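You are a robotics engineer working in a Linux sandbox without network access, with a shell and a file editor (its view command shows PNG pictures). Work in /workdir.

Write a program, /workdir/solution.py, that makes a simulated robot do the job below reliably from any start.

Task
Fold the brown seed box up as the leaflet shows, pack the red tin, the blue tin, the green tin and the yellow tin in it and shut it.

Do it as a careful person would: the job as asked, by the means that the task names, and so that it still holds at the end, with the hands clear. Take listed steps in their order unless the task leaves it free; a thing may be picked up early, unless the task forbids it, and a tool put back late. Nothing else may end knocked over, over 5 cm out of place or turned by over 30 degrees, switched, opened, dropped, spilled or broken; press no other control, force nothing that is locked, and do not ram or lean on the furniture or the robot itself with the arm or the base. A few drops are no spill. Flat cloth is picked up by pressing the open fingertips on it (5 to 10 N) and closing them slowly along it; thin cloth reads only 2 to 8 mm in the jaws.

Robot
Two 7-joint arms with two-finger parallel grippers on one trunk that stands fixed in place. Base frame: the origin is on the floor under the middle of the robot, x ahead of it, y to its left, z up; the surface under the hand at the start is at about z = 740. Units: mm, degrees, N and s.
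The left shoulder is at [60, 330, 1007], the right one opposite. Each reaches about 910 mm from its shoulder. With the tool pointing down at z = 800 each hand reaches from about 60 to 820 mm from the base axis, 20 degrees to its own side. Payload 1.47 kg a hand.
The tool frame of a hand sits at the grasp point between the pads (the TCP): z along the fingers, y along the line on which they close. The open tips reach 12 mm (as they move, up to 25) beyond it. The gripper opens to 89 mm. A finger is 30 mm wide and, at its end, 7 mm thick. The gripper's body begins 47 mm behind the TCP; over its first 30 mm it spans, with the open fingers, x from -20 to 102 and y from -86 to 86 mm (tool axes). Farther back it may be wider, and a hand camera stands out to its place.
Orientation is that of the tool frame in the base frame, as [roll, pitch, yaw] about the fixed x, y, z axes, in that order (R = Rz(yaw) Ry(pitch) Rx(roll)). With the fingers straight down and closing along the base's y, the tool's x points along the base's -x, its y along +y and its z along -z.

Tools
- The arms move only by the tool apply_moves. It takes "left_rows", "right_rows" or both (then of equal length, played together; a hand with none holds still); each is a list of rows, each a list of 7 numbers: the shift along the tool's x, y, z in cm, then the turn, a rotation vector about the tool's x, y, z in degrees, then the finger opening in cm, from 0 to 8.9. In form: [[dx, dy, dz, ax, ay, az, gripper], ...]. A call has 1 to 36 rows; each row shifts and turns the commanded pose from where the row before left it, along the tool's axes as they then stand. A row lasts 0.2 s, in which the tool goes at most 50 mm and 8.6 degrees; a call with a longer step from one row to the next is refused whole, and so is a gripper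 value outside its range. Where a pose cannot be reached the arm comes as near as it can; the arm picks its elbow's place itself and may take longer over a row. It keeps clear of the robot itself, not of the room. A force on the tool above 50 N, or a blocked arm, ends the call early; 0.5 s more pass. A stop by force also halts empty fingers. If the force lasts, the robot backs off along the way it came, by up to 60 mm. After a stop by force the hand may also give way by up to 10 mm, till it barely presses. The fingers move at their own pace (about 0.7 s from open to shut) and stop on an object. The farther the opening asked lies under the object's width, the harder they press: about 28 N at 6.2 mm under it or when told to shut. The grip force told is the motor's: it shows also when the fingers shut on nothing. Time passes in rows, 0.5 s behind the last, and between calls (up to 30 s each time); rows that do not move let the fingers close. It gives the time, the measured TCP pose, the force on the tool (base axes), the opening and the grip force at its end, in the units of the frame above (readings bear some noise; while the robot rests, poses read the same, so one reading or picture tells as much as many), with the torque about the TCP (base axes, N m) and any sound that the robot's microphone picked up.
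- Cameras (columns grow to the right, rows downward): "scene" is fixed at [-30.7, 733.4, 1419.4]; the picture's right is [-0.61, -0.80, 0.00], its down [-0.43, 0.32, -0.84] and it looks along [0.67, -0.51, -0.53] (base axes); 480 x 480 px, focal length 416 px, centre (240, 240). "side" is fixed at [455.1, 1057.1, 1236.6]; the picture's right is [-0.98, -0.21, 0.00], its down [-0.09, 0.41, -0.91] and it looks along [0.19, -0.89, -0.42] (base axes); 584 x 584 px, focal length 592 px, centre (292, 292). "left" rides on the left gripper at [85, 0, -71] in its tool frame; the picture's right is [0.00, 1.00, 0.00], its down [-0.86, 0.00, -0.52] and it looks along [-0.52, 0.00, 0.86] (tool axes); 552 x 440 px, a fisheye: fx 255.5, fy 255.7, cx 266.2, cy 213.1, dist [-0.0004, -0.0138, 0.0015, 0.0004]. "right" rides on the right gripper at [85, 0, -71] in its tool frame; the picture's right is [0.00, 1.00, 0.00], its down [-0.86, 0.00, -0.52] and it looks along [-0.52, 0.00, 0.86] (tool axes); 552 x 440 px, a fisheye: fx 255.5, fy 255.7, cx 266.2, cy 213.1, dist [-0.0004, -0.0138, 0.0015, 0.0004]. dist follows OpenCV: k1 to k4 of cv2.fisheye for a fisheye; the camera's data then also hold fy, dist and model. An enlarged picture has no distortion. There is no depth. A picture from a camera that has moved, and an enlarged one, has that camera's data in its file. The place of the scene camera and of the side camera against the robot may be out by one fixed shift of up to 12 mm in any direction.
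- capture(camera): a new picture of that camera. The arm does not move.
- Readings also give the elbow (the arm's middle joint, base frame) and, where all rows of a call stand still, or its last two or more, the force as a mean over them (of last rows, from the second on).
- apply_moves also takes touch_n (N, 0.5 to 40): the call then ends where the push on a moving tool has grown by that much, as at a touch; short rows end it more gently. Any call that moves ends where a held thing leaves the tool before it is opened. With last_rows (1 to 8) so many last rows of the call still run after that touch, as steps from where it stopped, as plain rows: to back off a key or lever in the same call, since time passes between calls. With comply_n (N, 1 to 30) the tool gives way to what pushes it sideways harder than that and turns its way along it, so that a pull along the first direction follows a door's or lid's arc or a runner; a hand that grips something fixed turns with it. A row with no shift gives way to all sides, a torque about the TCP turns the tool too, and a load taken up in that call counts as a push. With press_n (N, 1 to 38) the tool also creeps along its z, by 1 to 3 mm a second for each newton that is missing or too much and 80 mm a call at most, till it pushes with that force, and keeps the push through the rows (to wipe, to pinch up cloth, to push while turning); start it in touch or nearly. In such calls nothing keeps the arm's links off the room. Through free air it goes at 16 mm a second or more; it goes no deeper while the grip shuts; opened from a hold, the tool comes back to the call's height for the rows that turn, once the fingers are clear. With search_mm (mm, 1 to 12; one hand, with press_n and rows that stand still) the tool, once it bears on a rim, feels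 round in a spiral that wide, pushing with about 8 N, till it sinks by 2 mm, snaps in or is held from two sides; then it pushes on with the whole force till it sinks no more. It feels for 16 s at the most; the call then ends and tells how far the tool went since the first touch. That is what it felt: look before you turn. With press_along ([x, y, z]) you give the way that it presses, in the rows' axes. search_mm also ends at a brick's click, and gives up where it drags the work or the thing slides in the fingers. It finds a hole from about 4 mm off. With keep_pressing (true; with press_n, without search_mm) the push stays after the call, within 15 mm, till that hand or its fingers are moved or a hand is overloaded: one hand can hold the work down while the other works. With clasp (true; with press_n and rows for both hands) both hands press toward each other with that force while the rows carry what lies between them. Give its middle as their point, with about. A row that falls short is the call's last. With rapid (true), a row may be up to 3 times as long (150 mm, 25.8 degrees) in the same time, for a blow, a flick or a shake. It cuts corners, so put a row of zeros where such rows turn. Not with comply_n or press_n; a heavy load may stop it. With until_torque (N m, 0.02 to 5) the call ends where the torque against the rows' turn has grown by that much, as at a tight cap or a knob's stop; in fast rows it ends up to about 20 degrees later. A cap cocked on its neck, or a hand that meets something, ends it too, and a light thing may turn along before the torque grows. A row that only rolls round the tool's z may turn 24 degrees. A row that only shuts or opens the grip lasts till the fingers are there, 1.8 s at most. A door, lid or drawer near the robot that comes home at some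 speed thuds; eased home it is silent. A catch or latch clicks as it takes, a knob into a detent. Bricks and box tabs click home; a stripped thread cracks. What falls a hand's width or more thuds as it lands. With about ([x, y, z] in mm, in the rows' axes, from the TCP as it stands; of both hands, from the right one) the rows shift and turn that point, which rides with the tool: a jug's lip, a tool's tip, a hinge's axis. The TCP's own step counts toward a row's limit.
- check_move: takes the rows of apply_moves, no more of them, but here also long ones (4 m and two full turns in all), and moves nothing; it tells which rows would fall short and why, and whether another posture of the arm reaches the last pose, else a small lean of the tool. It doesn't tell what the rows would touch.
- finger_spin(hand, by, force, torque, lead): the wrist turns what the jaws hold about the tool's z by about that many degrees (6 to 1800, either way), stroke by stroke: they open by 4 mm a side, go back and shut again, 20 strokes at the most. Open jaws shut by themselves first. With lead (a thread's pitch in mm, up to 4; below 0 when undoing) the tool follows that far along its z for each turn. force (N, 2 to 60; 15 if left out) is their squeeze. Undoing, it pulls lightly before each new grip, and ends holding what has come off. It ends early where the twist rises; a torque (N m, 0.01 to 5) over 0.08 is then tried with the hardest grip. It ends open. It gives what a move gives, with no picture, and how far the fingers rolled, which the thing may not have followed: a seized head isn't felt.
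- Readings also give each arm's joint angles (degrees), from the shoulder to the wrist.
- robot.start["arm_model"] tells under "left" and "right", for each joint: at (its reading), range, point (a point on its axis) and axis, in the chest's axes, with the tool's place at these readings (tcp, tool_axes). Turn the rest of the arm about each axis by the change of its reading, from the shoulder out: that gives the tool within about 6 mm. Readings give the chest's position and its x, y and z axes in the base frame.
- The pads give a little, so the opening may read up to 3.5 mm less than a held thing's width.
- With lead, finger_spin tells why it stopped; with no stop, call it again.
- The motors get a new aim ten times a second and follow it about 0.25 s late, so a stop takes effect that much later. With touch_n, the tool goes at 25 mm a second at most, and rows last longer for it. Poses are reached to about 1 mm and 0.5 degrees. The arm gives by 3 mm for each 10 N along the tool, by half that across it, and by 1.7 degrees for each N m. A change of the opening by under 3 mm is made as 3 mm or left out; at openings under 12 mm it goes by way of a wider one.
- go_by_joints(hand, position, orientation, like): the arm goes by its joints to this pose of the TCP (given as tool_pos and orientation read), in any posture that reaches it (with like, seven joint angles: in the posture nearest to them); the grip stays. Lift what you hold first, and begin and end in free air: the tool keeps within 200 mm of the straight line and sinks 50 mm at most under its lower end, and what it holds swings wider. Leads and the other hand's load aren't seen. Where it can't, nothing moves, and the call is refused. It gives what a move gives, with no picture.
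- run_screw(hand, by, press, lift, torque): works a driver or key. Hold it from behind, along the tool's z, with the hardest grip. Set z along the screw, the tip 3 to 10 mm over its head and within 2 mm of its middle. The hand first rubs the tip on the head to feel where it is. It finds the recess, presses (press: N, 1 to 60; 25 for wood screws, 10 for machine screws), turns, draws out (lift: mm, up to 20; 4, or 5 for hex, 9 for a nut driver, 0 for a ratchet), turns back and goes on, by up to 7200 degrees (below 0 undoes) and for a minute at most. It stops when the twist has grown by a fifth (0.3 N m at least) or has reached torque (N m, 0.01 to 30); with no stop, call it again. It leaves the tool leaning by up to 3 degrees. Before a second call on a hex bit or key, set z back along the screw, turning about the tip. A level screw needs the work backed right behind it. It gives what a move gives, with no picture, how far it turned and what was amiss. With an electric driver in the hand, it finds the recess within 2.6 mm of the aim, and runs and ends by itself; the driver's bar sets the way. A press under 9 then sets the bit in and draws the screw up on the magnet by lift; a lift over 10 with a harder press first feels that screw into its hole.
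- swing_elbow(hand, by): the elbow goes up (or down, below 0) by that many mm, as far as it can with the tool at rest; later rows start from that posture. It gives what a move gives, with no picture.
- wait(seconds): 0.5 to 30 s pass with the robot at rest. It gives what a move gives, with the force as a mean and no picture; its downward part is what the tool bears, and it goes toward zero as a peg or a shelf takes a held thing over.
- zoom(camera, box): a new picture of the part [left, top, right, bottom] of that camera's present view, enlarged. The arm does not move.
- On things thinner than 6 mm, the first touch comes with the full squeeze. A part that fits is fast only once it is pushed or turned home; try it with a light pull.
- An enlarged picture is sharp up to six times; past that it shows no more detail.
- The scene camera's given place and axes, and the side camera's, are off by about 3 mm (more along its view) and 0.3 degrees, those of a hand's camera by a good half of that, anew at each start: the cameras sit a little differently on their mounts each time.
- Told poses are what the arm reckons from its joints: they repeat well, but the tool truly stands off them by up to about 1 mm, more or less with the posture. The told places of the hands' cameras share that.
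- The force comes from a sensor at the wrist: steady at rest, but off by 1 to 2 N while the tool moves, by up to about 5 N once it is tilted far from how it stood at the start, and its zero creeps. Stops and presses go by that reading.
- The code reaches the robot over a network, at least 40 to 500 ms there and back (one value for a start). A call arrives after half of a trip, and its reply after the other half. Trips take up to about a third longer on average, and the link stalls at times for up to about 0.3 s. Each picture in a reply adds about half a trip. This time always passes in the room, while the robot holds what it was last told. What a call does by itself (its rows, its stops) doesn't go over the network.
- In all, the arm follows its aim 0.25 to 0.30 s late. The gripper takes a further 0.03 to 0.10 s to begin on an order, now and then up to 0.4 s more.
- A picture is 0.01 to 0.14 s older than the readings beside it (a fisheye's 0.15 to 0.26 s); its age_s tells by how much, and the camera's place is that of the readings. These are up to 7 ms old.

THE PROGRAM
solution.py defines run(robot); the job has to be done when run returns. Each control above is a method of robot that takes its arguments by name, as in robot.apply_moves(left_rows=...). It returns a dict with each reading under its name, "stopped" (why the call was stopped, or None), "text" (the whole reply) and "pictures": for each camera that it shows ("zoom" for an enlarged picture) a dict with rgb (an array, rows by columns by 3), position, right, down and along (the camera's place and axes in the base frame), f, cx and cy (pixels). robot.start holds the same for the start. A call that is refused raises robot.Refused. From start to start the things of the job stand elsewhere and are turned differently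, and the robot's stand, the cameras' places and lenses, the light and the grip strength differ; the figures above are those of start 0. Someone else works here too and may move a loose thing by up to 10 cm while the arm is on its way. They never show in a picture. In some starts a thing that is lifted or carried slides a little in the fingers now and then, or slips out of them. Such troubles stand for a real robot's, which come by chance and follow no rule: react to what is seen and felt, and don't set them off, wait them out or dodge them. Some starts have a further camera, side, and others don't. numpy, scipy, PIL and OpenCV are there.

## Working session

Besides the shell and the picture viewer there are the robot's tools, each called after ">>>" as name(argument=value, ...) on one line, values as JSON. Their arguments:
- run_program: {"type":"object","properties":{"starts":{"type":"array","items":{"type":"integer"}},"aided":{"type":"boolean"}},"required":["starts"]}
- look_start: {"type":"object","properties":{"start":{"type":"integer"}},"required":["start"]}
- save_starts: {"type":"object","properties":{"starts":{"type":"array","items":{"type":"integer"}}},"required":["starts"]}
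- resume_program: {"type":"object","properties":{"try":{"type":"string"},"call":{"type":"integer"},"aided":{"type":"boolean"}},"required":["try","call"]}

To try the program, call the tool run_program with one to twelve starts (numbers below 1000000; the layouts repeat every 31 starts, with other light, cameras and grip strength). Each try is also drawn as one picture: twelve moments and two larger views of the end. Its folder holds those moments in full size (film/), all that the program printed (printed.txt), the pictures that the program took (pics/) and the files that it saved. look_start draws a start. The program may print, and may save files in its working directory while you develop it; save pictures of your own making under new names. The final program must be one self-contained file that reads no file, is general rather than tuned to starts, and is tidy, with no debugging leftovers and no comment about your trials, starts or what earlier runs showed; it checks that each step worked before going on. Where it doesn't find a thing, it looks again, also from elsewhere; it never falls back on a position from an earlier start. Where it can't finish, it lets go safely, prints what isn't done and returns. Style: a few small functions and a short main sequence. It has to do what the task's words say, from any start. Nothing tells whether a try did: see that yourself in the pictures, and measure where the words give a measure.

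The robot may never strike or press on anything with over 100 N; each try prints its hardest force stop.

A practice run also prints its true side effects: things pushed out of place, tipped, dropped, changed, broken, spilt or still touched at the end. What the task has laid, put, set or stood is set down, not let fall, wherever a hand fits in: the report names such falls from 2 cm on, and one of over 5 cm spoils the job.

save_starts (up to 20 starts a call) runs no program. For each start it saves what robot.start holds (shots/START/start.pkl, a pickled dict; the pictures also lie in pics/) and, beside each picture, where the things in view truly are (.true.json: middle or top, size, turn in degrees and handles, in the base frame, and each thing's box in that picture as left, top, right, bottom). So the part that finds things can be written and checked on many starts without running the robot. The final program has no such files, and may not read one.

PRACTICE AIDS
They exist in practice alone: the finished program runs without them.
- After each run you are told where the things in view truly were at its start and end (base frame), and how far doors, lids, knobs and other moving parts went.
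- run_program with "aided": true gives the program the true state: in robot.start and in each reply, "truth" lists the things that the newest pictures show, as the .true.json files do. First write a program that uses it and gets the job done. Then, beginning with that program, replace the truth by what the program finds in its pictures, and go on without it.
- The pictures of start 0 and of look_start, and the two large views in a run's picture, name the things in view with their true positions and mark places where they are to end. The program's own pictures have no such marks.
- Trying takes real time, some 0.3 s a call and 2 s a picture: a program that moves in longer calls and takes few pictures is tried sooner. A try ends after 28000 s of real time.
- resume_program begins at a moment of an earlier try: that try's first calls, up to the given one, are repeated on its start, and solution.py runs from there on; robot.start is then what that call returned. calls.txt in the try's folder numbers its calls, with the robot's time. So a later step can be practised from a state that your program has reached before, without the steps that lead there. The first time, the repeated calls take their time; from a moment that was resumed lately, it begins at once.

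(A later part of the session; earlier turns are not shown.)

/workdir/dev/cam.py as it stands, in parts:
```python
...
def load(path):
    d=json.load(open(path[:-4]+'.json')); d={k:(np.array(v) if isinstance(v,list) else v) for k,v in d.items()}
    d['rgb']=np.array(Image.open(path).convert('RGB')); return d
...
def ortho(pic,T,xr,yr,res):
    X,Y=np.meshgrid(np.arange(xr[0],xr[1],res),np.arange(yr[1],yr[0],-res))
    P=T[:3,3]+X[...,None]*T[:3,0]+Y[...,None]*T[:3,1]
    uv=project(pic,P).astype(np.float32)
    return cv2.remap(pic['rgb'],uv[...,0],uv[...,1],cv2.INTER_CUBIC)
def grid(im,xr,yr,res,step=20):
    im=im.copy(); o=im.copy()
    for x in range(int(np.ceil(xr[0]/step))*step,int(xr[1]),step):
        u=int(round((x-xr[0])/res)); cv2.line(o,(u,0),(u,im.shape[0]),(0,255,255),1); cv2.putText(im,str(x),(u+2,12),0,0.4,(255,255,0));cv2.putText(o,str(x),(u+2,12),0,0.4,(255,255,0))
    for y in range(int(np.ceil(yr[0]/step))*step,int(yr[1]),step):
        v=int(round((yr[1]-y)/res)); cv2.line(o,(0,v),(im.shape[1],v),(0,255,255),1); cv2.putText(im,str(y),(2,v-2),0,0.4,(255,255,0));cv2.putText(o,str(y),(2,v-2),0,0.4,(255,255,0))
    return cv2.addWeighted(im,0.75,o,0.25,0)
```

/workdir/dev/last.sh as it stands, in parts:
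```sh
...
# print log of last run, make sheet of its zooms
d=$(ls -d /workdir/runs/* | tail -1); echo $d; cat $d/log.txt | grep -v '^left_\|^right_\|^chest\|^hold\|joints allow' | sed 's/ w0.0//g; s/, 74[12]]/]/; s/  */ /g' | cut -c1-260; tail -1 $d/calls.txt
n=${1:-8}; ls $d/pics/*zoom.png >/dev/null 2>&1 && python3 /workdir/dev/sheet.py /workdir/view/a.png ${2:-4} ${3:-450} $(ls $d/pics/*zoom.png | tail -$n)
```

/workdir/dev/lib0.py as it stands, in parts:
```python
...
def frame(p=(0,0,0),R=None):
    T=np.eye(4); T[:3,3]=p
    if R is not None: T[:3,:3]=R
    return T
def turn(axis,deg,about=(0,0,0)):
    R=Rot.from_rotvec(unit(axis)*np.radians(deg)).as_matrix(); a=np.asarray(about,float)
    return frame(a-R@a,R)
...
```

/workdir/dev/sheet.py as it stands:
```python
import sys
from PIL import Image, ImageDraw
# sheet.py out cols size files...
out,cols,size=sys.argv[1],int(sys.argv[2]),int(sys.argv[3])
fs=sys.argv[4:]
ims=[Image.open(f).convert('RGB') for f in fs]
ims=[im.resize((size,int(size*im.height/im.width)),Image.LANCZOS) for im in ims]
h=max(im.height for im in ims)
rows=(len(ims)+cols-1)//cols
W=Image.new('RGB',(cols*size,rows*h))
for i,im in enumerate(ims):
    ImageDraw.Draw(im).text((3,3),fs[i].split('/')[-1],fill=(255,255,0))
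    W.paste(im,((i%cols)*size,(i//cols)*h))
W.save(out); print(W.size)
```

```bash
cd /workdir; for r in 026 027 028 029 030; do echo "--- $r"; cat runs/${r}_start18/log.txt | grep -v '^left_\|^right_\|^chest\|joints allow' | sed 's/ w0.0//g; s/, 74[12]]/]/; s/  */ /g' | cut -c1-170 | head -45; done; nproc; python3 -c "import cv2,scipy;print(cv2.__version__,scipy.__version__)"
```

```text
--- 026
side t=46 l:p[-76.7 -8.3 44. ] e[-3.6 1.7 3.6] F[-8.3 -1.5 8.4] box[375, 180],-90,0 LS=139 LFE=-8 LBE=-8
side158 t=47 l:p[-73.6 -8.3 42.9] e[-3.8 1.7 5.5] F[-11. -3.7 15. ] box[375, 180],-90,0 LS=145 LFE=-21 LBE=-21
side164 t=48 l:p[-71.7 -8.1 40.9] e[-3.5 1.9 6.3] F[-10.8 -4.2 17.2] box[375, 180],-90,0 LS=149 LFE=-35 LBE=-35
side170 t=49 l:p[-69.1 -8.1 36.5] e[-1.8 1.9 5.2] F[-6.3 -4.1 14.3] box[375, 180],-90,0 LS=158 LFE=-69 LBE=-69
side t=65 l:p[-68.7 -7.5 36.2] e[-1.4 2.5 4.9] F[-4.2 -1.8 11.2] box[375, 179],-90,0 LS=159 LFE=-74 LBE=-74
free t=67 l:p[-126.1 -10. 45.4] e[-1.4 0. 0.4] F[ 0.2 -0.6 -0.3] box[376, 179],-90,0 LS=95 LFE=-42 LBE=-42
ear t=75 l:p[-51.5 53.3 41.2] e[-1. -0.1 -0.2] F[ 0.6 -0. 0. ] box[374, 175],-94,0 LBE=162 LS=81 LFE=-42
free t=77 l:p[-37.8 71.3 88.2] e[-1.1 -0. -0.2] F[-0. -0.4 -0.1] box[374, 175],-94,0 LBE=85 LS=80 LFE=-42
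ear t=86 l:p[-40.2 -56.2 40.5] e[-0.7 -0.1 -0.1] F[ 0.6 -0.5 0.4] box[375, 176],-94,0 LFE=133 FW=-1 LS=91 LBE=85
free t=88 l:p[-33.1 -79.9 87.6] e[-1. -0.3 -0. ] F[ 0.1 -0.3 -0.2] box[375, 176],-94,0 LFE=69 FW=-1 LS=90 LBE=85
up t=93 r:p[21.3 -2.4 80.5] e[ 1.9 -2.4 -12. ] F[ 0. 0. -0.3] box[374, 176],-94,0 LBE=85 LS=90 LFE=69 FW=-1
hold t=101 l:p[-19.7 23. 31. ] e[-1.4 1.8 3.7] F[-0.2 -2. 11.2] box[374, 176],-94,0 LS=90 LBE=85 LFE=69 FW=-1
hold t=103 l:p[-19.7 23.1 30.8] e[-1.3 2.5 8.2] F[-1. -5.6 22.9] box[374, 176],-94,0 LS=90 LBE=85 LFE=69 FW=-1
hold t=104 l:p[-19.7 23. 30.9] e[-1. 4.1 6.6] F[-0.5 -1.4 18.1] box[374, 176],-94,0 LS=90 LBE=85 LFE=69 FW=-1
side t=114 r:p[76.1 -8.3 44.6] e[2.9 1.7 4.2] F[ 5.6 -3.1 7.9] box[374, 177],-94,0 RS=138 LS=90 LBE=85 RFE=-5 RBE=-5 LFE=69 FW=-1
side158 t=115 r:p[73. -8.2 43.6] e[3.2 1.8 6.2] F[ 8.5 -4. 11.5] box[374, 177],-94,0 RS=142 LS=90 LBE=85 RFE=-16 RBE=-16 LFE=69 FW=-1
side164 t=116 r:p[71.2 -8.4 42.2] e[3. 1.6 7.6] F[10.1 -4.6 14.8] box[374, 178],-94,0 RS=146 LS=90 LBE=85 RFE=-26 RBE=-26 LFE=69 FW=-1
side170 t=117 r:p[69.5 -8.3 40. ] e[2.2 1.7 8.7] F[ 9.8 -5.2 16.7] box[374, 178],-94,0 RS=151 LS=90 LBE=85 RFE=-42 RBE=-42 LFE=69 FW=-1
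side t=133 r:p[67.8 -7.9 36.9] e[0.5 2.1 5.6] F[ 3.5 -1.7 9. ] box[375, 178],-94,0 RS=158 LS=90 LBE=85 RFE=-70 RBE=-70 LFE=69 FW=-1
free t=135 r:p[125.5 -10. 45.2] e[0.8 0. 0.2] F[-0.3 0.3 -0.3] box[375, 178],-94,0 RS=94 LS=90 LBE=85 RFE=-40 RBE=-40 LFE=69 FW=-1
ear t=144 r:p[51.3 53.5 41.3] e[ 0.8 0.1 -0.1] F[-0.7 0.4 0.4] box[375, 178],-94,0 RBE=150 LS=90 LBE=85 RS=84 LFE=69 FW=-1
free t=146 r:p[37.4 71.2 88.6] e[ 0.7 -0.1 0.2] F[-0.3 0.1 -0.2] box[375, 178],-94,0 LS=90 LBE=85 RBE=78 RS=83 LFE=69 FW=-1
ear t=155 r:p[ 39.8 -56.3 40.9] e[ 0.3 -0.1 0.3] F[-0.8 -0.6 0.2] box[375, 177],-94,0 RFE=140 LS=90 LBE=85 RS=92 FW=-1 RBE=78 LFE=69
free t=157 r:p[ 33.2 -79.5 87.5] e[ 1.2 0.2 -0.1] F[-0.3 0.1 -0.9] box[375, 177],-94,0 LS=90 LBE=85 RFE=74 FW=-1 RBE=78 LFE=69 RS=89
up t=158 r:p[ 32.7 -79.5 117.5] e[ 0.7 0.1 -0.1] F[-0.3 -0. -0.8] box[375, 177],-94,0 LS=90 LBE=85 RFE=74 RBE=78 LFE=69 RS=89 FW=-1
fw t=166 r:p[ 89.9 -90.9 28.8] e[ 0.1 -2.9 -1.2] F[ 1.7 -4.3 -2.2] box[377, 178],-94,0 RFE=89 LS=78 LBE=85 RS=81 FW=89 LFE=89 RBE=78
free t=171 r:p[ 137.8 -117.9 115. ] e[ 0. -0.1 -0.7] F[ 0. 0. -0.5] box[377, 178],-94,0 LS=78 LBE=85 RBE=78 LFE=74 RS=81 FW=43 RFE=77
pre t=174 r:p[ 0.8 -160.4 65. ] e[ 0.8 1.1 -1.2] F[-0.2 -0.5 0. ] box[377, 178],-94,0 LS=78 LBE=85 FW=42 RBE=78 RFE=77 LFE=74 RS=81
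up t=178 r:p[ -0.2 -102.4 104.5] e[-0.2 -0.8 0.6] F[ 0.4 -1.3 0.5] box[377, 178],-94,0 IW=3 WT=4 LS=78 LBE=85 FW=81 RFE=88 LFE=87 RBE=78 RS=81
over-5,78 t=179 r:p[ -0.7 -91.8 102.6] e[-0.7 -0. 2.7] F[ 0.1 -1.4 4.2] box[377, 178],-94,0 IW=4 WT=5 LS=78 LBE=85 FW=88 LFE=89 RFE=89 RBE=78 RS=81
over8,76 t=181 r:p[ -0.7 -80.5 99.4] e[-0.7 -1.8 1.5] F[ 1. -2.7 3.6] box[377, 178],-94,0 IW=9 WT=11 LS=78 LBE=85 FW=91 LFE=92 RFE=92 RBE=78 RS=81
over17,71 t=182 r:p[ -0.6 -71.1 94.8] e[-0.6 -1.4 1.9] F[ 0.7 -3. 4.7] box[377, 178],-94,0 IW=13 WT=21 LS=78 LBE=85 FW=93 LFE=102 RFE=105 RBE=78 RS=81
over25,63 t=184 r:p[ -0.7 -62.7 87.6] e[-0.7 -1. 2.7] F[ 0.7 -2.1 5.2] box[377, 178],-94,0 IW=13 WT=38 LS=78 LBE=85 FW=93 LFE=102 RFE=105 RBE=78 RS=81
over30,54 t=185 r:p[ -0.6 -57.4 79.9] e[-0.6 -0.7 4. ] F[ 1. -2. 6.7] box[377, 178],-94,0 IW=13 WT=54 FW=92 LS=80 LBE=85 LFE=105 RFE=105 RBE=78 RS=81
over32,46 t=186 r:p[ -0.8 -56.2 74.6] e[-0.8 -1.5 6.7] F[ 4.7 -5.1 13.5] box[377, 178],-94,0 IW=32 WT=50 FW=92 LS=81 LBE=85 LFE=104 RFE=104 RBE=78 RS=81
over32,38 t=188 r:p[ -1.2 -56.2 71.1] e[-1.2 -1.5 11.2] F[ 6.9 -6.4 21.4] box[377, 178],-94,0 IW=45 WT=46 FW=92 LS=81 LBE=85 LFE=104 RFE=104 RBE=78 RS=81
time: 188.9
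--- 027
lift t=189 r:p[ -0. -78.4 96.3] e[-0. 0.3 -5.6] F[-0.1 -0.5 2.3] box[376, 178],-94,0 IW=17 WT=33 LS=81 LBE=85 FW=79 LFE=87 RFE=87 RBE=78 RS=81
over8,72 t=190 r:p[ 0.4 -78.2 94.1] e[0.4 0.6 0.2] F[ 0.9 -0.7 2. ] box[376, 178],-94,0 IW=17 WT=35 LS=81 LBE=85 FW=79 RFE=87 LFE=87 RBE=78 RS=81
over14,66 t=192 r:p[ -0.2 -72.9 88.2] e[-0.2 -0.2 0.3] F[-0.4 -0.7 3.4] box[376, 178],-94,0 IW=20 WT=41 LS=81 LBE=85 FW=81 LFE=88 RFE=88 RBE=78 RS=81
over20,58 t=193 r:p[ 0.5 -65.7 81.5] e[0.5 1. 1.6] F[ 0.4 -0.8 5.3] box[376, 177],-94,0 IW=24 WT=48 FW=85 LS=82 LBE=85 RFE=89 LFE=89 RBE=78 RS=81
over24,50 t=194 r:p[ 0.7 -61. 74.9] e[0.7 1.7 3. ] F[0.8 0.1 6.9] box[376, 177],-94,0 IW=28 WT=58 FW=88 LS=83 LBE=85 RFE=94 LFE=94 RBE=78 RS=83
over26,44 t=195 r:p[ 0.7 -58.8 68.9] e[0.7 1.9 3. ] F[1.7 0.2 7.2] box[376, 177],-94,0 IW=28 WT=70 FW=90 LS=86 LBE=85 RFE=96 LFE=96 RBE=78 RS=86
over26,38 t=196 r:p[ 0.4 -58.3 64.3] e[0.4 2.4 4.4] F[1.8 0.4 9.4] box[376, 177],-94,0 WT=83 IW=26 FW=90 LS=88 LBE=85 RFE=94 LFE=94 RBE=78 RS=88
over25,32 t=198 r:p[ 0.5 -58.7 60.2] e[0.5 3. 6.3] F[ 3.2 1.3 13.2] box[376, 177],-94,0 WT=98 IW=26 FW=91 LS=90 LBE=85 RFE=92 LFE=90 RBE=78 RS=90
open t=202 r:p[ 0.3 -76.9 48. ] e[0.3 0.8 2.9] F[ 1. -0.4 6.1] w40.8 box[375, 177],-94,0 WT=92 IW=31 FW=87 RFE=89 LS=90 LFE=89 LBE=85 RBE=78 RS=90
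f30 t=204 r:p[ 0.1 -74.8 52.8] e[ 0.1 -3.4 3. ] F[ 3. -6.9 8.7] w34.3 box[375, 177],-94,0 WT=96 IW=28 FW=91 LS=90 LFE=91 RFE=90 LBE=85 RBE=78 RS=90
f45 t=206 r:p[ -0.3 -76.1 51.3] e[-0.3 -4.9 5.6] F[ 5.9 -9.7 14.7] w31.3 box[375, 177],-94,0 WT=97 FW=91 IW=44 LS=90 LFE=90 RFE=90 LBE=85 RBE=78 RS=90
f60 t=207 r:p[ -0.5 -76.8 49.6] e[-0.5 -5.3 7.2] F[ 8.8 -11.4 18.2] w29.6 box[376, 178],-95,0 WT=97 FW=91 IW=58 LS=90 LFE=90 RFE=90 LBE=85 RBE=78 RS=90
f75 t=209 r:p[ -1.1 -75.5 50.6] e[-1.1 -3.3 10.3] F[ 7.8 -10.4 21.6] w29.9 box[376, 178],-95,0 WT=97 FW=91 IW=58 LS=90 LFE=90 RFE=90 LBE=85 RBE=78 RS=90
f90 t=210 r:p[ -1.4 -73.9 51.3] e[-1.4 -0.9 11.9] F[ 7. -7.3 22.9] w30.3 box[376, 178],-95,0 WT=97 FW=91 IW=58 LS=90 LFE=90 RFE=90 LBE=85 RBE=78 RS=90
squeeze t=212 r:p[ -1.6 -73.8 51.3] e[-1.6 -0.8 11.9] F[ 6.5 -7.2 22.7] w30.3 box[376, 178],-95,0 WT=97 FW=91 IW=58 LS=90 LFE=90 RFE=90 LBE=85 RBE=78 RS=90
time: 215.2
--- 028
open t=191 r:p[ 0.6 -99.2 88.7] e[0.6 0.7 0.1] F[ 0.5 -0.8 2. ] w47.9 box[376, 178],-94,0 IW=17 WT=33 LS=81 LBE=85 FW=77 RFE=87 LFE=87 RBE=78 RS=81
over15,72 t=193 r:p[ -0.2 -92.9 83.2] e[-0.2 -0. 0.6] F[ 0.1 -0.9 3. ] w47.9 box[376, 177],-94,0 IW=19 WT=39 FW=80 LS=81 LBE=85 LFE=87 RFE=87 RBE=78 RS=81
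over22,64 t=194 r:p[ 0.7 -85.8 75. ] e[0.7 0.1 0.4] F[ 0.2 -0.5 3.9] w48.3 box[376, 177],-94,0 WT=46 IW=23 FW=83 LS=81 LBE=85 RFE=88 LFE=88 RBE=78 RS=81
over27,56 t=196 r:p[ 0.2 -79.5 67.5] e[0.2 1.4 0.9] F[ 0.7 -0.1 4.8] w48.3 box[376, 177],-94,0 WT=52 IW=27 FW=86 LS=82 LBE=85 RFE=91 LFE=91 RBE=78 RS=82
over30,48 t=197 r:p[ 0.6 -77. 59.8] e[0.6 0.9 1.2] F[0.2 0.1 5.3] w48.3 box[376, 177],-94,0 WT=62 IW=30 FW=87 LS=83 LBE=85 RFE=93 LFE=93 RBE=78 RS=83
over31,41 t=198 r:p[ 0.6 -74.8 52.9] e[0.6 2.1 1.3] F[0.5 0.1 5.3] w48.3 box[376, 177],-94,0 WT=71 IW=30 FW=89 LS=86 RFE=94 LFE=94 LBE=85 RBE=78 RS=86
over31,34 t=199 r:p[ 0.5 -76. 45.5] e[0.5 0.9 0.9] F[0.7 0.5 4.6] w48.3 box[376, 177],-94,0 WT=83 FW=89 IW=30 RFE=93 LFE=93 LS=88 LBE=85 RBE=78 RS=88
f30 t=201 r:p[ 0.5 -72.1 45.1] e[0.5 0.9 0. ] F[ 0.9 -0.4 4.4] w36.0 box[376, 177],-94,0 WT=94 IW=28 FW=87 RFE=90 LFE=89 LS=89 LBE=85 RBE=78 RS=89
f45 t=202 r:p[ 0.5 -72.9 43. ] e[ 0.5 -0.4 0.8] F[ 1.6 -1.8 6.1] w27.9 box[376, 177],-94,0 WT=98 FW=88 IW=41 RFE=90 LFE=90 LS=90 LBE=85 RBE=78 RS=90
f60 t=204 r:p[ 0.4 -72.6 41.4] e[ 0.4 -0.1 1.8] F[ 1.1 -1.9 6.7] w23.1 box[376, 177],-94,0 WT=98 FW=88 IW=53 LFE=90 RFE=90 LS=90 LBE=85 RBE=78 RS=90
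f75 t=206 r:p[ 0.1 -71.8 41. ] e[0.1 0.8 3. ] F[ 0.3 -0.7 7. ] w20.1 box[376, 177],-94,0 WT=97 IW=61 FW=88 LFE=90 RFE=90 LS=90 LBE=85 RBE=78 RS=90
f90 t=207 r:p[ 0.1 -69.8 41.9] e[0.1 3.2 4.5] F[2.6 1.4 8.9] w20.1 box[376, 177],-94,0 WT=97 IW=61 FW=88 LFE=90 RFE=90 LS=90 LBE=85 RBE=78 RS=90
squeeze t=209 r:p[ 0.1 -70. 41.9] e[0.1 3. 4.5] F[2.1 1.4 9. ] w20.1 box[376, 177],-94,0 WT=96 IW=62 FW=88 LFE=90 RFE=90 LS=90 LBE=85 RBE=78 RS=90
open t=211 r:p[ 0.2 -70.2 42.6] e[0.2 2.8 5.2] F[0.7 1.2 2. ] w34.7 box[376, 177],-94,0 WT=93 IW=52 FW=88 RFE=90 LFE=90 LS=90 LBE=85 RBE=78 RS=90
--- 029
lift0 t=210 r:p[ -1.1 -70.3 42. ] e[-0.1 -0.1 -2. ] F[0.2 2.2 5.2] w20.1 box[376, 177],-94,0 WT=96 IW=63 FW=88 LFE=90 RFE=90 LS=90 LBE=85 RBE=78 RS=90
lift1 t=212 r:p[ -1. -70.4 42. ] e[ 0. -0.2 -4. ] F[0. 2.2 2.2] w19.7 box[376, 177],-94,0 WT=95 IW=64 FW=88 LFE=90 RFE=90 LS=90 LBE=85 RBE=78 RS=90
lift2 t=213 r:p[ -0.8 -70.7 42.1] e[ 0.2 -0.5 -5.9] F[-1.7 3.7 0.1] w19.7 box[376, 177],-94,0 WT=94 IW=65 FW=88 LFE=90 RFE=90 LS=90 LBE=85 RBE=78 RS=90
lift3 t=214 r:p[ -0.1 -72. 42.3] e[ 0.9 -1.7 -7.7] F[-1.4 2.5 0. ] w17.7 box[375, 177],-94,0 WT=86 IW=77 FW=88 LFE=90 RFE=90 LS=90 LBE=85 RBE=78 RS=90
lift4 t=216 r:p[ -0.1 -72.6 44.4] e[ 0.9 -2.3 -7.6] F[ 1.1 0.9 -2.5] w16.0 box[375, 177],-94,1 WT=80 IW=86 FW=88 LFE=90 RFE=90 LS=90 LBE=85 BW=1 RBE=78 RS=90
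squeeze t=218 r:p[ -0.6 -74.8 44.2] e[ 0.4 -4.6 -7.8] F[ 1.3 -2.6 -2.8] w9.2 box[375, 177],-94,0 WT=71 IW=109 FW=90 LFE=90 RFE=90 LS=90 LBE=85 RBE=78 RS=90
open t=220 r:p[ -0.5 -74.8 44.6] e[ 0.5 -4.6 -7.4] F[-0.3 -0. 0.1] w34.3 box[375, 177],-94,0 WT=77 IW=102 FW=90 LFE=90 RFE=90 LS=90 LBE=85 RBE=78 RS=90
--- 030
 >> ['right hand out of reach, approached as far as the arm can: row 2 (row 2: the arm would meet the other arm; short by 4.0 mm and 0.0 degrees)']
up t=222 r:p[ -0.9 -72.2 87.6] e[-0.3 1.8 -2. ] F[-0.2 -0.1 -0.1] w34.3 box[375, 177],-94,0 WT=78 LS=90 IW=101 LBE=85 FW=90 LFE=90 RFE=90 RBE=78 RS=90
 >> ['heard: click, click']
press43 t=226 r:p[ -0.4 -72.4 70.9] e[-0.4 0.6 3.7] F[ 1.9 -0.9 6.7] box[375, 177],-94,0 WT=81 IW=98 FW=90 LS=90 LBE=85 RFE=90 LFE=90 RBE=78 RS=90
press39 t=227 r:p[ -0.4 -71.6 70.4] e[-0.4 1.4 7.2] F[ 4.1 -1.3 12.2] box[375, 177],-94,0 WT=82 IW=97 FW=91 LS=90 LBE=85 RFE=90 LFE=90 RBE=78 RS=90
press35 t=228 r:p[ -0.6 -71.5 69.9] e[-0.6 1.5 10.7] F[ 7.5 -3.1 19.2] box[375, 177],-94,0 WT=88 IW=91 FW=91 LS=90 LBE=85 LFE=90 RFE=90 RBE=78 RS=90
 >> ['right hand out of reach, approached as far as the arm can: row 2 (row 2: the arm would meet the other arm; short by 11.0 mm and 0.0 degrees)']
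time: 229.5
right hand out of reach, approached as far as the arm can: row 2 (row 2: the arm would meet the other arm; short by 11.0 mm and 0.0 degrees)
2
4.12.0 1.16.1
```

```bash
cd /workdir; python3 dev/sheet.py view/a.png 2 640 shots/13/pics/000_scene.png shots/13/pics/000_left.png shots/13/pics/000_right.png shots/18/pics/000_left.png; python3 -c "
import pickle,json
S=pickle.load(open('shots/13/start.pkl','rb')); print(S.keys()); print({k:{a:(b if a!='rgb' else b.shape) for a,b in v.items()} for k,v in S['pictures'].items()})
print(open('shots/13/pics/000_left.true.json').read()[:2500])
"
```

```text
(1280, 1280)
dict_keys(['stopped', 'text', 'time', 'left_tool_pos', 'left_orientation', 'left_wrist_force', 'left_torque', 'left_width', 'left_gripper_force', 'left_joint angles', 'left_elbow', 'right_tool_pos', 'right_orientation', 'right_wrist_force', 'right_torque', 'right_width', 'right_gripper_force', 'right_joint angles', 'right_elbow', 'chest position', 'chest axes', 'pictures', 'arm_model'])
{'scene': {'position': array([ 285.1,  996.3, 1595.9]), 'right': array([-0.8792, -0.4765,  0.    ]), 'down': array([-0.3294,  0.6078, -0.7225]), 'along': array([ 0.3443, -0.6352, -0.6913]), 'f': 405.8, 'cx': 240.0, 'cy': 240.0, 'age_s': 0.074, 'rgb': (480, 480, 3)}, 'right': {'position': array([ 281.5, -138.7, 1146.5]), 'right': array([ 1.e-04,  1.e+00, -0.e+00]), 'down': array([ 8.564e-01, -2.000e-04,  5.163e-01]), 'along': array([ 5.163e-01, -1.000e-04, -8.564e-01]), 'f': 255.5, 'cx': 266.2, 'cy': 213.1, 'fy': 255.7, 'dist': array([-0.0004, -0.0138,  0.0015,  0.0004]), 'model': 'fisheye', 'age_s': 0.183, 'rgb': (440, 552, 3)}, 'left': {'position': array([ 321. ,  222.1, 1103.4]), 'right': array([-6.0e-04,  1.0e+00,  1.3e-03]), 'down': array([ 0.8574, -0.    ,  0.5147]),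 'along': array([ 0.5147,  0.0014, -0.8574]), 'f': 255.5, 'cx': 266.2, 'cy': 213.1, 'fy': 255.7, 'dist': array([-0.0004, -0.0138,  0.0015,  0.0004]), 'model': 'fisheye', 'age_s': 0.227, 'rgb': (440, 552, 3)}, 'side': {'position': array([ -65.9, 1833.2, 1527.7]), 'right': array([-0.9094, -0.4159,  0.    ]), 'down': array([-0.15  ,  0.3281, -0.9327]), 'along': array([ 0.3879, -0.8482, -0.3608]), 'f': 802.3, 'cx': 292.0, 'cy': 292.0, 'age_s': 0.071, 'rgb': (584, 584, 3)}}
{"time_s": 0.0, "things": [{"name": "brown seed box", "centre": [635.0, 262.0, 741.0], "size": [163.0, 153.0, 3.0], "yaw": -6.0, "tilt": 0, "foot_top_z": [740.0, 743.0], "box": [243, 216, 337, 288]}, {"name": "tin", "centre": [581.0, -5.0, 758.0], "size": [47.0, 47.0, 25.0], "yaw": -141.0, "tilt": 0, "foot_top_z": [746.0, 771.0], "box": [129, 224, 156, 252]}, {"name": "brown seed box inside", "top": [636.0, 263.0, 743.0], "size": [136.0, 116.0], "yaw": -6.0}, {"name": "tin", "centre": [528.0, -70.0, 758.0], "size": [47.0, 47.0, 25.0], "yaw": -132.0, "tilt": 0, "foot_top_z": [746.0, 771.0], "box": [93, 199, 118, 227]}, {"name": "tin", "centre": [647.0, -58.0, 758.0], "size": [47.0, 47.0, 25.0], "yaw": -123.0, "tilt": 0, "foot_top_z": [746.0, 771.0], "box": [117, 250, 142, 275]}, {"name": "tin", "centre": [594.0, -123.0, 758.0], "size": [47.0, 47.0, 25.0], "yaw": -114.0, "tilt": 0, "foot_top_z": [746.0, 771.0], "box": [84, 227, 108, 254]}, {"name": "brown seed box left front ear", "centre": [523.0, 172.0, 741.0], "handles": [[529.0, 151.0, 741.0]], "moves": "turns", "axis": [-0.99, 0.1, 0.0], "pivot": [525.0, 200.0, 741.0], "now": -0.0, "shut_open": [90.0, 0.0], "box": [217, 192, 252, 216]}, {"name": "brown seed box left side", "centre": [533.0, 272.0, 741.0], "moves": "turns", "axis": [0.1, 0.99, 0.0], "pivot":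 [554.0, 270.0, 741.0], "now": 0.0, "shut_open": [90.0, 0.0], "box": [250, 193, 340, 225]}, {"name": "brown seed box left back ear", "centre": [543.0, 369.0, 741.0], "handles": [[554.0, 386.0, 741.0]], "moves": "turns", "axis": [0.99, -0.1, 0.0], "pivot": [540.0, 345.0, 741.0], "now": 0.0, "shut_open": [90.0, 0.0], "box": [335, 204, 365, 226]}, {"name": "brown seed box front wall", "centre": [625.0, 164.0, 741.0], "moves": "turns", "axis": [-0.99, 0.1, 0.0], "pivot": [627.0, 185.0, 741.0], "now": -0.0, "shut_open": [90.0, 0.0], "box": [221, 213, 250, 284]}, {"name": "brown seed box wall top", "centre": [623.0, 139.0, 741.0], "moves": "turns", "axis": [-0.99, 0.1, 0.0], "pivot": [623.0, 143.0, 741.0], "now": -0.0, "shut_open": [90.0, 0.0], "box": [218, 216, 224, 281]}, {"name": "brown seed box inner wall", "centre": [620.0, 115.0, 741.0], "handles": [[619.0, 102.0, 741.0]], "moves": "turns", "axis": [-0.99, 0.1, 0.0], "pivot": [622.0, 136.0, 741.0], "now": 0.0, "shut_open": [90.0, 0.0], "box": [194, 214, 220, 281]}, {"name": "brown seed box back wall", "centre": [646.0, 359.0, 741.0], "moves": "turns", "axis": [0.99, -0.1, 0.0], "pivot": [643.0, 338.0,
```

View /workdir/view/a.png

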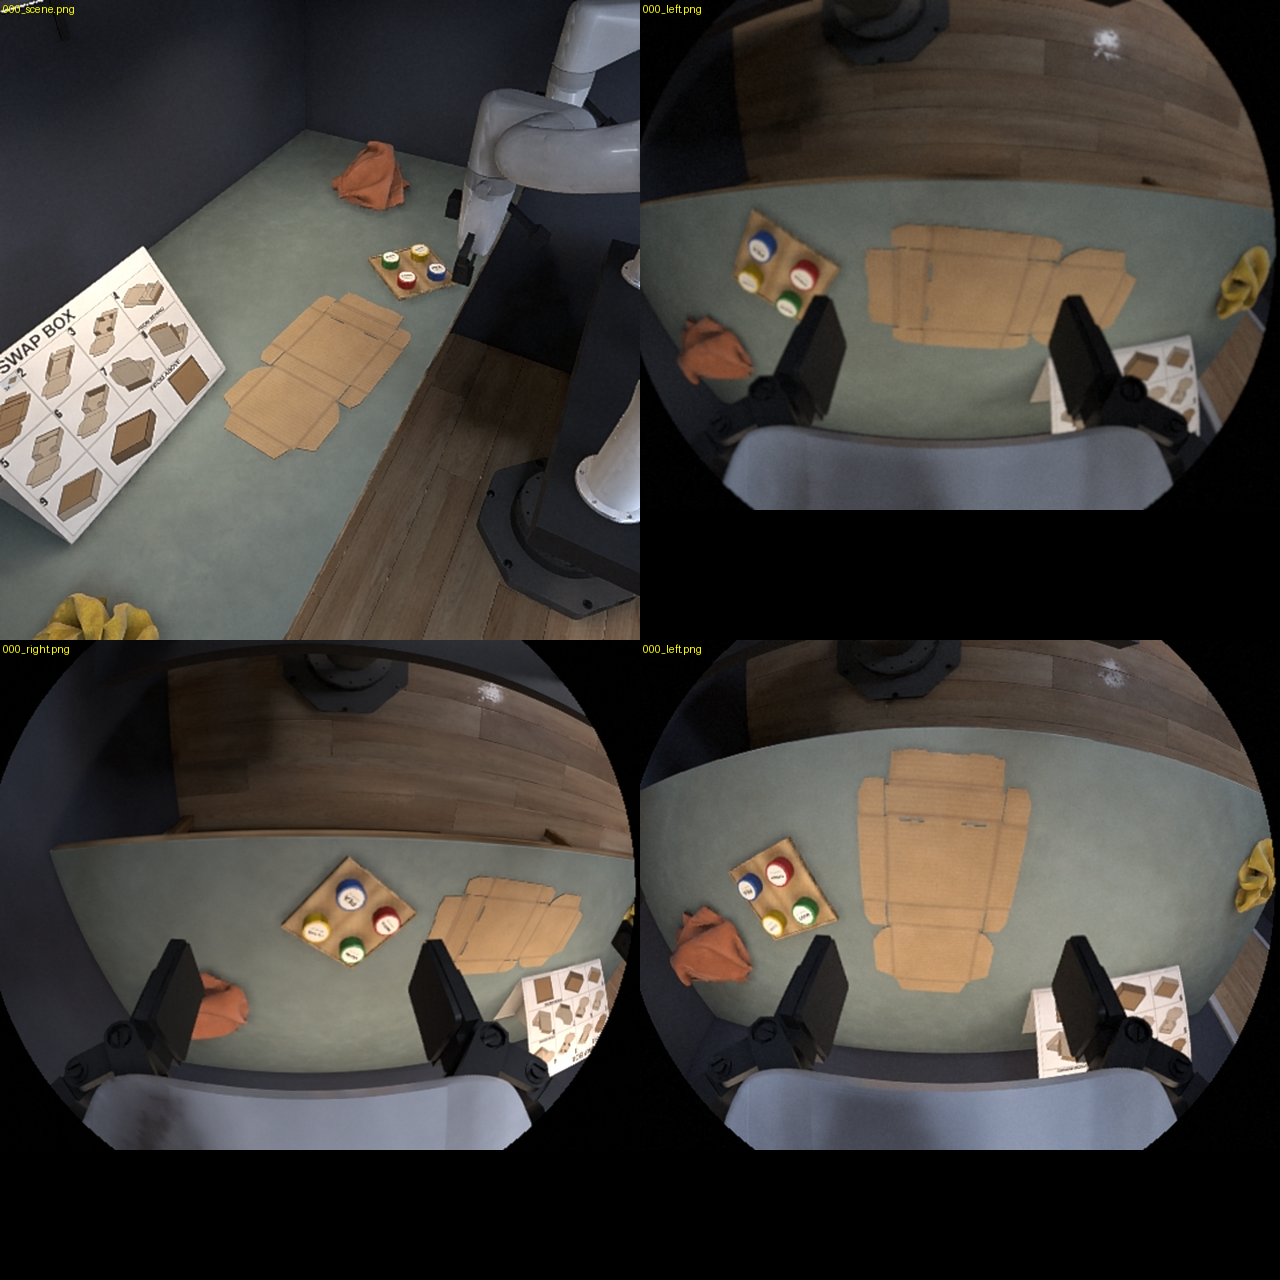

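```bash
cd /workdir; sed -n '/^def run/,$p' runs/015_start3/solution.py; cut -c1-200 runs/015_start3/printed.txt | head -20; cat dev/layouts.py; for r in 026 041 045; do ls -l --time-style=full-iso runs/${r}_start18 | awk '{print $7,$9}' | tr '\n' ' '; tail -1 runs/${r}_start18/calls.txt; done
```

```text
def run(robot):
    g=Rig(robot); B=g.B=true_box(robot.start)
    R=aim([0.577,0,-1],[-1,0.0,0]); pt=[-15,0,24.2]
    def P(th,back=0):
        a=np.radians(th); u=np.array([-np.cos(a),0,np.sin(a)]); n=np.array([-np.sin(a),0,-np.cos(a)])
        Rr=turn([0,1,0],max(0,th-130)*0.6)[:3,:3]@R
        p=np.array([-81.5,-45,1.5])+n*(1.5+back)+(u*40.7+12*R[:,2] if th<60 else u*28.7)
        return B@at(p,Rr,pt)
    def go(a,b): g.move({'right':[P(t) for t in np.linspace(a,b,int(abs(a-b)/8)+2)]+[None,None]})
    go(70,40); print('free',ang(g.last,'left side'))
    for th,w in ((130,0),(130,0),(130,20),(150,0),(165,0),(178,0),(178,15)):
        go(40,th); g.say(f'th{th}',['right'])
        if w: g.move({'right':[None]*(5*w)}); g.say(f' held',['right'])
        go(th,40); print('   free',ang(g.last,'left side'))
    g.last=robot.wait(seconds=20); print('   free',ang(g.last,'left side'))
    last=40
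    for th in (80,90,100,110,120):
        go(last,th); last=th; g.say(f'th{th}',['right'])
free 63.0
th130 t=67 r:p[-91.  -44.7  39.1] e[-1.7  0.3  1.2] F[-3.6 -0.8  2.2] w0.0 box[433, 150, 741],0,0 LS=126
   free 68.1
th130 t=74 r:p[-90.6 -44.7  38.8] e[-1.3  0.3  0.9] F[-3.5 -0.6  2.2] w0.0 box[433, 150, 741],0,0 LS=127
   free 70.8
th130 t=82 r:p[-90.8 -45.1  38.8] e[-1.5 -0.1  0.9] F[-3.9 -0.2  1.4] w0.0 box[433, 150, 741],0,0 LS=127
 held t=103 r:p[-90.5 -45.2  38.8] e[-1.2 -0.2  0.9] F[-3.3 -0.2  1.4] w0.0 box[433, 150, 741],0,0 LS=127
   free 75.2
th150 t=111 r:p[-82.  -44.   39.3] e[-2.9  1.   3.8] F[-7.1 -3.1  8. ] w0.0 box[434, 150, 741],0,0 LS=140 LFE=-10 LBE=-10
   free 79.0
th165 t=119 r:p[-79.  -44.   39.9] e[-6.2  1.   8. ] F[-10.4  -5.2  13.3] w0.0 box[434, 150, 741],0,0 LS=143 LFE=-17 LBE=-17
   free 81.6
time: 127.6
left_tool_pos: [450.6, 159.7, 754.2]
left_orientation: [-179.8, -0.6, 0.3]
left_wrist_force: [2.2, 1.8, 18.9]
left_still pressing with: 20
left_torque: [0.24, 0.09, 0.04]
left_width: 89.7
left_gripper_force: 1.7
import sys,pickle; sys.path.insert(0,'dev')
from cam import *; from lib0 import frame,turn
# picture: right = -y, up = +x
T=frame([0,0,740])@turn([0,0,1],-90)
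ims=[]
for s in range(31):
    st=pickle.load(open(f'shots/{s}/start.pkl','rb'))
    im=grid(ortho(st['pictures']['left'],T,(-700,400),(250,950),3),(-700,400),(250,950),3,100)
    cv2.putText(im,str(s),(320,220),0,0.8,(255,255,255),2); ims.append(im)
ims+=[ims[0]*0]*4
Image.fromarray(np.vstack([np.hstack(ims[i*5:i*5+5]) for i in range(7)])).save('view/a.png')
for s in range(31):
    for c in ['scene','left','right','side']:
        t=[x for x in json.load(open(f'shots/{s}/pics/000_{c}.true.json'))['things'] if x['name']=='leaflet']
        if t: print(s,t[0]); break
  00:00:00.000000000 calls.txt 16:04:11.800570548 film 00:00:00.000000000 film.png 16:03:43.168312723 log.txt 16:02:52.525479513 pics 16:03:43.168569663 printed.txt 15:59:23.236937087 solution.py 76 188.9 s apply_moves
  00:00:00.000000000 calls.txt 19:04:07.128904327 film 00:00:00.000000000 film.png 19:03:45.704903665 log.txt 19:03:45.691395278 pics 18:58:23.201126125 printed.txt 18:58:22.922849937 solution.py 226 515.2 s zoom
  00:00:00.000000000 calls.txt 19:41:45.976974168 film 00:00:00.000000000 film.png 19:41:15.669660808 log.txt 19:41:16.454669753 pics 19:36:47.412613129 printed.txt 19:36:47.146865601 solution.py 274 775.3 s zoom
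```

```bash
cd /workdir; for r in 014_start3 016_start18; do sed -n '/^def run/,$p' runs/$r/solution.py | head -24; (cat runs/$r/log.txt 2>/dev/null || cat runs/$r/printed.txt) | cut -c1-200 | head -12; done; head -8 runs/017_start18/log.txt | cut -c1-220
```

```text
def run(robot):
    g=Rig(robot); B=g.B=true_box(robot.start)
    R0=aim([0,0,-1],[1,0,0]); tip=[0,0,12.1]
    g.travel({'left':(B@at([30,30,40],R0,tip),89)})
    g.move({'left':B@at([30,30,4],R0,tip)},step=15)
    g.move({'left':[None]*5},press_n=8); g.say('press',['left'])
    B=g.B=frame([415,130,740])
    z=g.cmd['left'][2,3]; T=B@at([30,30,4],R0,tip); T[2,3]=z
    g.move({'left':T},step=10,press_n=8); g.say('slid',['left'])
    g.move({'left':[None]*5},press_n=20,keep_pressing=True); g.say('hold',['left'])
    B=g.B=true_box(g.last)
    R=aim([0.577,0,-1],[-1,0.0,0]); pt=[-15,0,24.2]
    def P(th,back=0):
        a=np.radians(th); u=np.array([-np.cos(a),0,np.sin(a)]); n=np.array([-np.sin(a),0,-np.cos(a)])
        p=np.array([-81.5,-30,1.5])+n*(1.5+back)+(u*40.7+12*R[:,2] if th<60 else u*28.7)
        return B@at(p,R,pt)
    g.travel({'right':(frame([-15,0,80])@P(0),0)})
    g.move({'right':[frame([-15,0,0])@P(0),P(0,3),None,None]}); g.say('under',['right'])
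    last=0
    for th in (5,10,20,30,45,60,90,110,130):
        g.move({'right':[P(t) for t in np.arange(last,th+.1,5)]+[None,None]}); g.say(f'th{th}',['right'])
        if th in (20,45,90,110,130):
            last=max(0,th-60)
            g.move({'right':[P(t) for t in np.arange(th,last-.1,-5)]+[None,None]}); print('   free',ang(g.last,'left side'))
press t=8 l:p[30.6 29.1 15.2] e[0. 0. 0.] F[-0.4 -0.6  5.7] w89.3 box[503, 223, 741],4,0
slid t=11 l:p[32.3 31.  14.8] e[0. 0. 0.] F[1.4 2.6 6.4] w89.7 box[430, 151, 741],-1,0
hold t=13 l:p[32.3 30.8 14.5] e[0. 0. 0.] F[-3.3  4.4 19.6] w89.7 box[430, 151, 741],0,0
under t=18 r:p[-140.9  -29.7    0.4] e[0.4 0.3 0.3] F[-0.4  0.2  0.2] w0.0 box[431, 151, 741],0,0
th5 t=19 r:p[-141.1  -30.     6.5] e[ 0.2  0.  -0.1] F[-1.8 -0.4 -2. ] w0.0 box[431, 151, 741],0,0 LS=7
th10 t=21 r:p[-140.7  -30.2    9.4] e[ 0.2 -0.2 -0.8] F[-2.  -0.7 -3.3] w0.0 box[431, 151, 741],0,0 LS=11
th20 t=23 r:p[-139.9  -30.5   15.5] e[-0.6 -0.5 -1.6] F[-2.3 -0.4 -4.5] w0.0 box[432, 151, 741],0,0 LS=17
   free 4.5
th30 t=27 r:p[-137.8  -30.3   22.6] e[-1.2 -0.3 -1. ] F[-2.6  0.3 -4.1] w0.0 box[432, 150, 741],0,0 LS=26
th45 t=30 r:p[-131.9  -30.1   31.6] e[-1.5 -0.1 -0.7] F[-3.5 -0.7 -2.9] w0.0 box[432, 150, 741],0,0 LS=40
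   free 17.6
th60 t=37 r:p[-124.4  -29.8   38.5] e[-2.2  0.2 -0.6] F[-3.7 -1.  -1.7] w0.0 box[432, 150, 741],0,0 LS=54
def run(robot):
    g=Rig(robot); B=true_box(robot.start)
    R0=aim([0,0,-1],[1,0,0]); tip=[0,0,12.1]
    c=(B@[0,30,0,1])[:3]
    g.travel({'left':(at(c+[0,0,40],R0,tip),89)})
    g.move({'left':[at(c+[0,0,6],R0,tip)]},step=15)
    g.move({'left':[at(c+[0,0,-2],R0,tip)]},step=3); g.say('press',['left'])
    for st in (4,10,25):
        g.move({'left':frame([-25,10,0])@g.cmd['left']},step=st); g.say(f'drag{st}',['left'])
    g.move({'left':turn([0,0,1],20,g.cmd['left'][:3,3])@g.cmd['left']},spin=3); g.say('twist',['left']); print(g.last['left_torque'])
    g.move({'left':(frame([0,0,50])@g.cmd['left'],0)})
    B=true_box(g.last); tip=[0,0,24.2]
    P={'left':(B@[-102,97,0,1])[:3],'right':(B@[102,97,0,1])[:3]}
    g.travel({h:(at(P[h]+[0,0,40],R0,tip),0) for h in HANDS})
    g.move({h:at(P[h]+[0,0,6],R0,tip) for h in HANDS},step=15)
    g.move({h:at(P[h]+[0,0,0],R0,tip) for h in HANDS},step=3); g.say('press')
    c=(P['left']+P['right'])/2
    for d in (15,15,-30):
        g.move({h:[turn([0,0,1],d*u,c)@g.cmd[h] for u in np.linspace(0,1,7)] for h in HANDS}); g.say(f'turn{d}')
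    g.move({h:frame([0,0,50])@g.cmd[h] for h in HANDS})
    # friction with a tilted tip on the table
    for tl in (0,30,45):
        R=turn([0,1,0],-tl)[:3,:3]@R0; pt=[-15,0,24.2]
        g.move({'left':[at([520,400,40],R,pt),at([520,400,5],R,pt)]})
press t=8 l:p[573.6 168.2 755. ] e[ 0.7 -0.7  4.9] F[-1.4  0.4  6.8] w89.1 box[543, 171, 741],-94,0
drag4 t=11 l:p[550.3 177.2 755. ] e[ 2.4 -1.7  4.9] F[ 1.7 -0.5  5.1] w88.7 box[523, 178, 741],-95,0
drag10 t=12 l:p[525.5 187.3 755.1] e[ 2.6 -1.6  5. ] F[ 2.2 -0.7  6.1] w89.1 box[504, 185, 741],-95,0
drag25 t=13 l:p[500.2 196.8 755.2] e[ 2.3 -2.1  5.1] F[ 1.8 -0.6  4.8] w89.1 box[486, 191, 741],-95,0
twist t=16 l:p[499.5 198.2 754.6] e[ 1.6 -0.7  4.5] F[1.  1.5 7.5] w89.8 box[484, 190, 741],-95,0
[0.04, 0.08, -0.19]
press t=26 l:p[588.4 282.9 767.3] e[-0.1 -0.3  3.1] F[-1.   1.1  2.5] w0.0 r:p[571.1  80.4 766.9] e[0.4 0.5 2.7] F[-2.6 -1.5  6.6] w0.0 box[483, 190, 742],-95,0
turn15 t=28 l:p[561.9 281.4 767.1] e[-0.  -0.6  2.9] F[0.3 0.2 3.3] w0.0 r:p[597.   82.5 767.1] e[-0.3  1.4  2.9] F[-2.7  0.5  5.5] w0.0 box[485, 172, 742],-83,0
turn15 t=30 l:p[536.5 273.6 767.3] e[-0.  -0.4  3.1] F[0.9 0.4 2.3] w0.0 r:p[622.1  90.1 767.1] e[-0.6  1.   2.9] F[-3.  -0.7  6.2] w0.0 box[491, 154, 741],-72,0
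turn-30 t=32 l:p[588.6 282.9 767.2] e[ 0.1 -0.3  3. ] F[-1.7 -0.2  2.9] w0.0 r:p[572.3  80.1 767.1] e[1.6 0.2 2.9] F[ 1.3 -0.7  5.4] w0.0 box[483, 188, 742],-93,0
!! STOP stopped in row 3 (left hand): the force on the tool passed its limit at 85 N (the readings are from after the stop); the commanded pose is now the measured one
!! STOP stopped in row 10 (left hand): the force on the tool passed its limit at 55 N (the readings are from after the stop); the commanded pose is now the measured one
gap 171.23667831396403 4.000000000000012
drag t=12 l:p[472.  281.9 767.3] e[ 3.  -0.1  5.1] F[3.1 1.1 6.8] w0.0 r:p[472.5  78.2 767.3] e[3.5 0.2 5.1] F[2.9 0.1 7.4] w0.0 box[394, 186, 742],-95,0
gap 20.8806130178211 5.000000000000018
drag t=20 l:p[466.5 282.1 767.3] e[ 3.3 -0.4  5.1] F[ 2.5 -0.4  5.7] w0.0 r:p[470.6  78.4 766.9] e[ 3.8 -0.1  4.7] F[ 3.  -1.5  7.8] w0.0 box[375, 180, 742],-90,0
gap 2.0 0.0
hold t=32 r:p[18.9 10.9 30.3] e[0. 0. 0.] F[ 6.  -6.6 21.4] w0.0 box[374, 181, 741],-90,0
side t=42 l:p[-84.  -57.4  40.8] e[-1.2  0.6  2.8] F[-1.6 -0.2  3.8] w0.0 box[376, 181, 741],-90,0 LS=134
free t=44 l:p[-129.4  -58.7   41.4] e[-1.1 -0.7  0.9] F[ 0.1 -0.1 -0.5] w0.0 box[376, 181, 741],-90,0 LS=71
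```

```bash
cd /workdir; cat > dev/lay2.py <<'E'
import sys,pickle; sys.path.insert(0,'dev')
from cam import *; from lib0 import frame,turn
T=frame([0,0,740])@turn([0,0,1],-90)
ims=[]
for s in [0,1,7,13,16,17,26,27,11,5,9,20]:
    st=pickle.load(open(f'shots/{s}/start.pkl','rb'))
    im=grid(ortho(st['pictures']['scene'],T,(-850,400),(250,1050),2.6),(-850,400),(250,1050),2.6,100)
    cv2.putText(im,str(s),(420,290),0,0.8,(255,255,255),2); ims.append(im)
Image.fromarray(np.vstack([np.hstack(ims[i*3:i*3+3]) for i in range(4)])).save('view/a.png')
for s in range(31):
    t=[x for x in json.load(open(f'shots/{s}/pics/000_left.true.json'))['things'] if x['name']=='brown seed box'][0]
    st=pickle.load(open(f'shots/{s}/start.pkl','rb'))
    print(s,t['centre'],t['yaw'],t['size'],st['pictures']['scene']['position'].round(),round(st['pictures']['scene']['f']),'side' in st['pictures'],np.round(st['chest position']))
E
python3 dev/lay2.py
```

```text
0 [535.0, 36.0, 741.0] -111.0 [163.0, 153.0, 3.0] [ -31.  733. 1419.] 416 True [  -0.   -0. 1007.]
1 [600.0, 191.0, 741.0] -1.0 [163.0, 153.0, 3.0] [ 180.  985. 1390.] 407 True [  -0.   -0. 1007.]
2 [625.0, 218.0, 741.0] 43.0 [163.0, 153.0, 3.0] [-233.  877. 1550.] 659 True [  -0.    0. 1007.]
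3 [503.0, 223.0, 741.0] 4.0 [163.0, 153.0, 3.0] [ 477.  989. 1531.] 493 True [  -0.    0. 1007.]
4 [585.0, 126.0, 741.0] 42.0 [163.0, 153.0, 3.0] [ 491. 1038. 1586.] 449 True [  -0.    0. 1007.]
5 [570.0, 182.0, 741.0] -119.0 [163.0, 153.0, 3.0] [ 231.  750. 1549.] 436 True [   0.   -0. 1007.]
6 [491.0, 103.0, 741.0] -22.0 [163.0, 153.0, 3.0] [ 144.  883. 1542.] 421 True [   0.   -0. 1007.]
7 [578.0, 188.0, 741.0] -105.0 [163.0, 153.0, 3.0] [ 129. 1267. 1566.] 588 True [  -0.   -0. 1007.]
8 [520.0, 216.0, 741.0] -23.0 [163.0, 153.0, 3.0] [ 282. 1019. 1370.] 442 True [   0.   -0. 1007.]
9 [562.0, 114.0, 741.0] -112.0 [163.0, 153.0, 3.0] [ -22. -369. 1457.] 462 True [  -0.   -0. 1007.]
10 [537.0, 45.0, 741.0] -114.0 [163.0, 153.0, 3.0] [ 230.  670. 1647.] 469 True [   0.   -0. 1007.]
11 [633.0, 199.0, 741.0] 14.0 [163.0, 153.0, 3.0] [ 289.  818. 1593.] 398 True [   0.    0. 1007.]
12 [548.0, 170.0, 741.0] -119.0 [163.0, 153.0, 3.0] [ 152.  937. 1371.] 408 True [  -0.   -0. 1007.]
13 [635.0, 262.0, 741.0] -6.0 [163.0, 153.0, 3.0] [ 285.  996. 1596.] 406 True [  -0.   -0. 1007.]
14 [494.0, 145.0, 741.0] -6.0 [163.0, 153.0, 3.0] [ 368.  957. 1470.] 435 True [  -0.   -0. 1007.]
15 [479.0, 218.0, 741.0] 27.0 [163.0, 153.0, 3.0] [-153.  708. 1381.] 506 True [   0.    0. 1007.]
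16 [580.0, 276.0, 741.0] -159.0 [163.0, 153.0, 3.0] [-117. 1183. 1570.] 506 True [   0.   -0. 1007.]
17 [579.0, 242.0, 741.0] -106.0 [163.0, 153.0, 3.0] [ 227. 1351. 1644.] 578 True [  -0.    0. 1007.]
18 [543.0, 171.0, 741.0] -94.0 [163.0, 153.0, 3.0] [ 340. 1086. 1397.] 433 True [   0.    0. 1007.]
19 [652.0, 199.0, 741.0] -12.0 [163.0, 153.0, 3.0] [-102. 1174. 1593.] 646 True [   0.    0. 1007.]
20 [535.0, 92.0, 741.0] -130.0 [163.0, 153.0, 3.0] [ 292.  903. 1595.] 383 True [   0.    0. 1007.]
21 [607.0, 182.0, 741.0] 28.0 [163.0, 153.0, 3.0] [ 262.  947. 1488.] 427 True [  -0.   -0. 1007.]
22 [590.0, 229.0, 741.0] -87.0 [163.0, 153.0, 3.0] [ 434. 1050. 1459.] 472 True [  -0.   -0. 1007.]
23 [590.0, 189.0, 741.0] -8.0 [163.0, 153.0, 3.0] [ 244. 1120. 1432.] 408 True [  -0.   -0. 1007.]
24 [602.0, 269.0, 741.0] 3.0 [163.0, 153.0, 3.0] [ 283. 1240. 1793.] 626 True [  -0.   -0. 1007.]
25 [520.0, 141.0, 741.0] -5.0 [163.0, 153.0, 3.0] [ -66.  825. 1456.] 474 True [  -0.    0. 1007.]
26 [620.0, 179.0, 741.0] 15.0 [163.0, 153.0, 3.0] [ 537. -312. 1692.] 459 True [   0.    0. 1007.]
27 [593.0, 133.0, 741.0] -32.0 [163.0, 153.0, 3.0] [ 617. -696. 1363.] 455 True [   0.    0. 1007.]
28 [596.0, 137.0, 741.0] -78.0 [163.0, 153.0, 3.0] [ 512. -507. 1498.] 514 True [   0.    0. 1007.]
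29 [637.0, 185.0, 741.0] 22.0 [163.0, 153.0, 3.0] [ 106.  932. 1387.] 355 True [   0.   -0. 1007.]
30 [528.0, 259.0, 741.0] 14.0 [163.0, 153.0, 3.0] [-210. -169. 1509.] 542 True [  -0.    0. 1007.]
```

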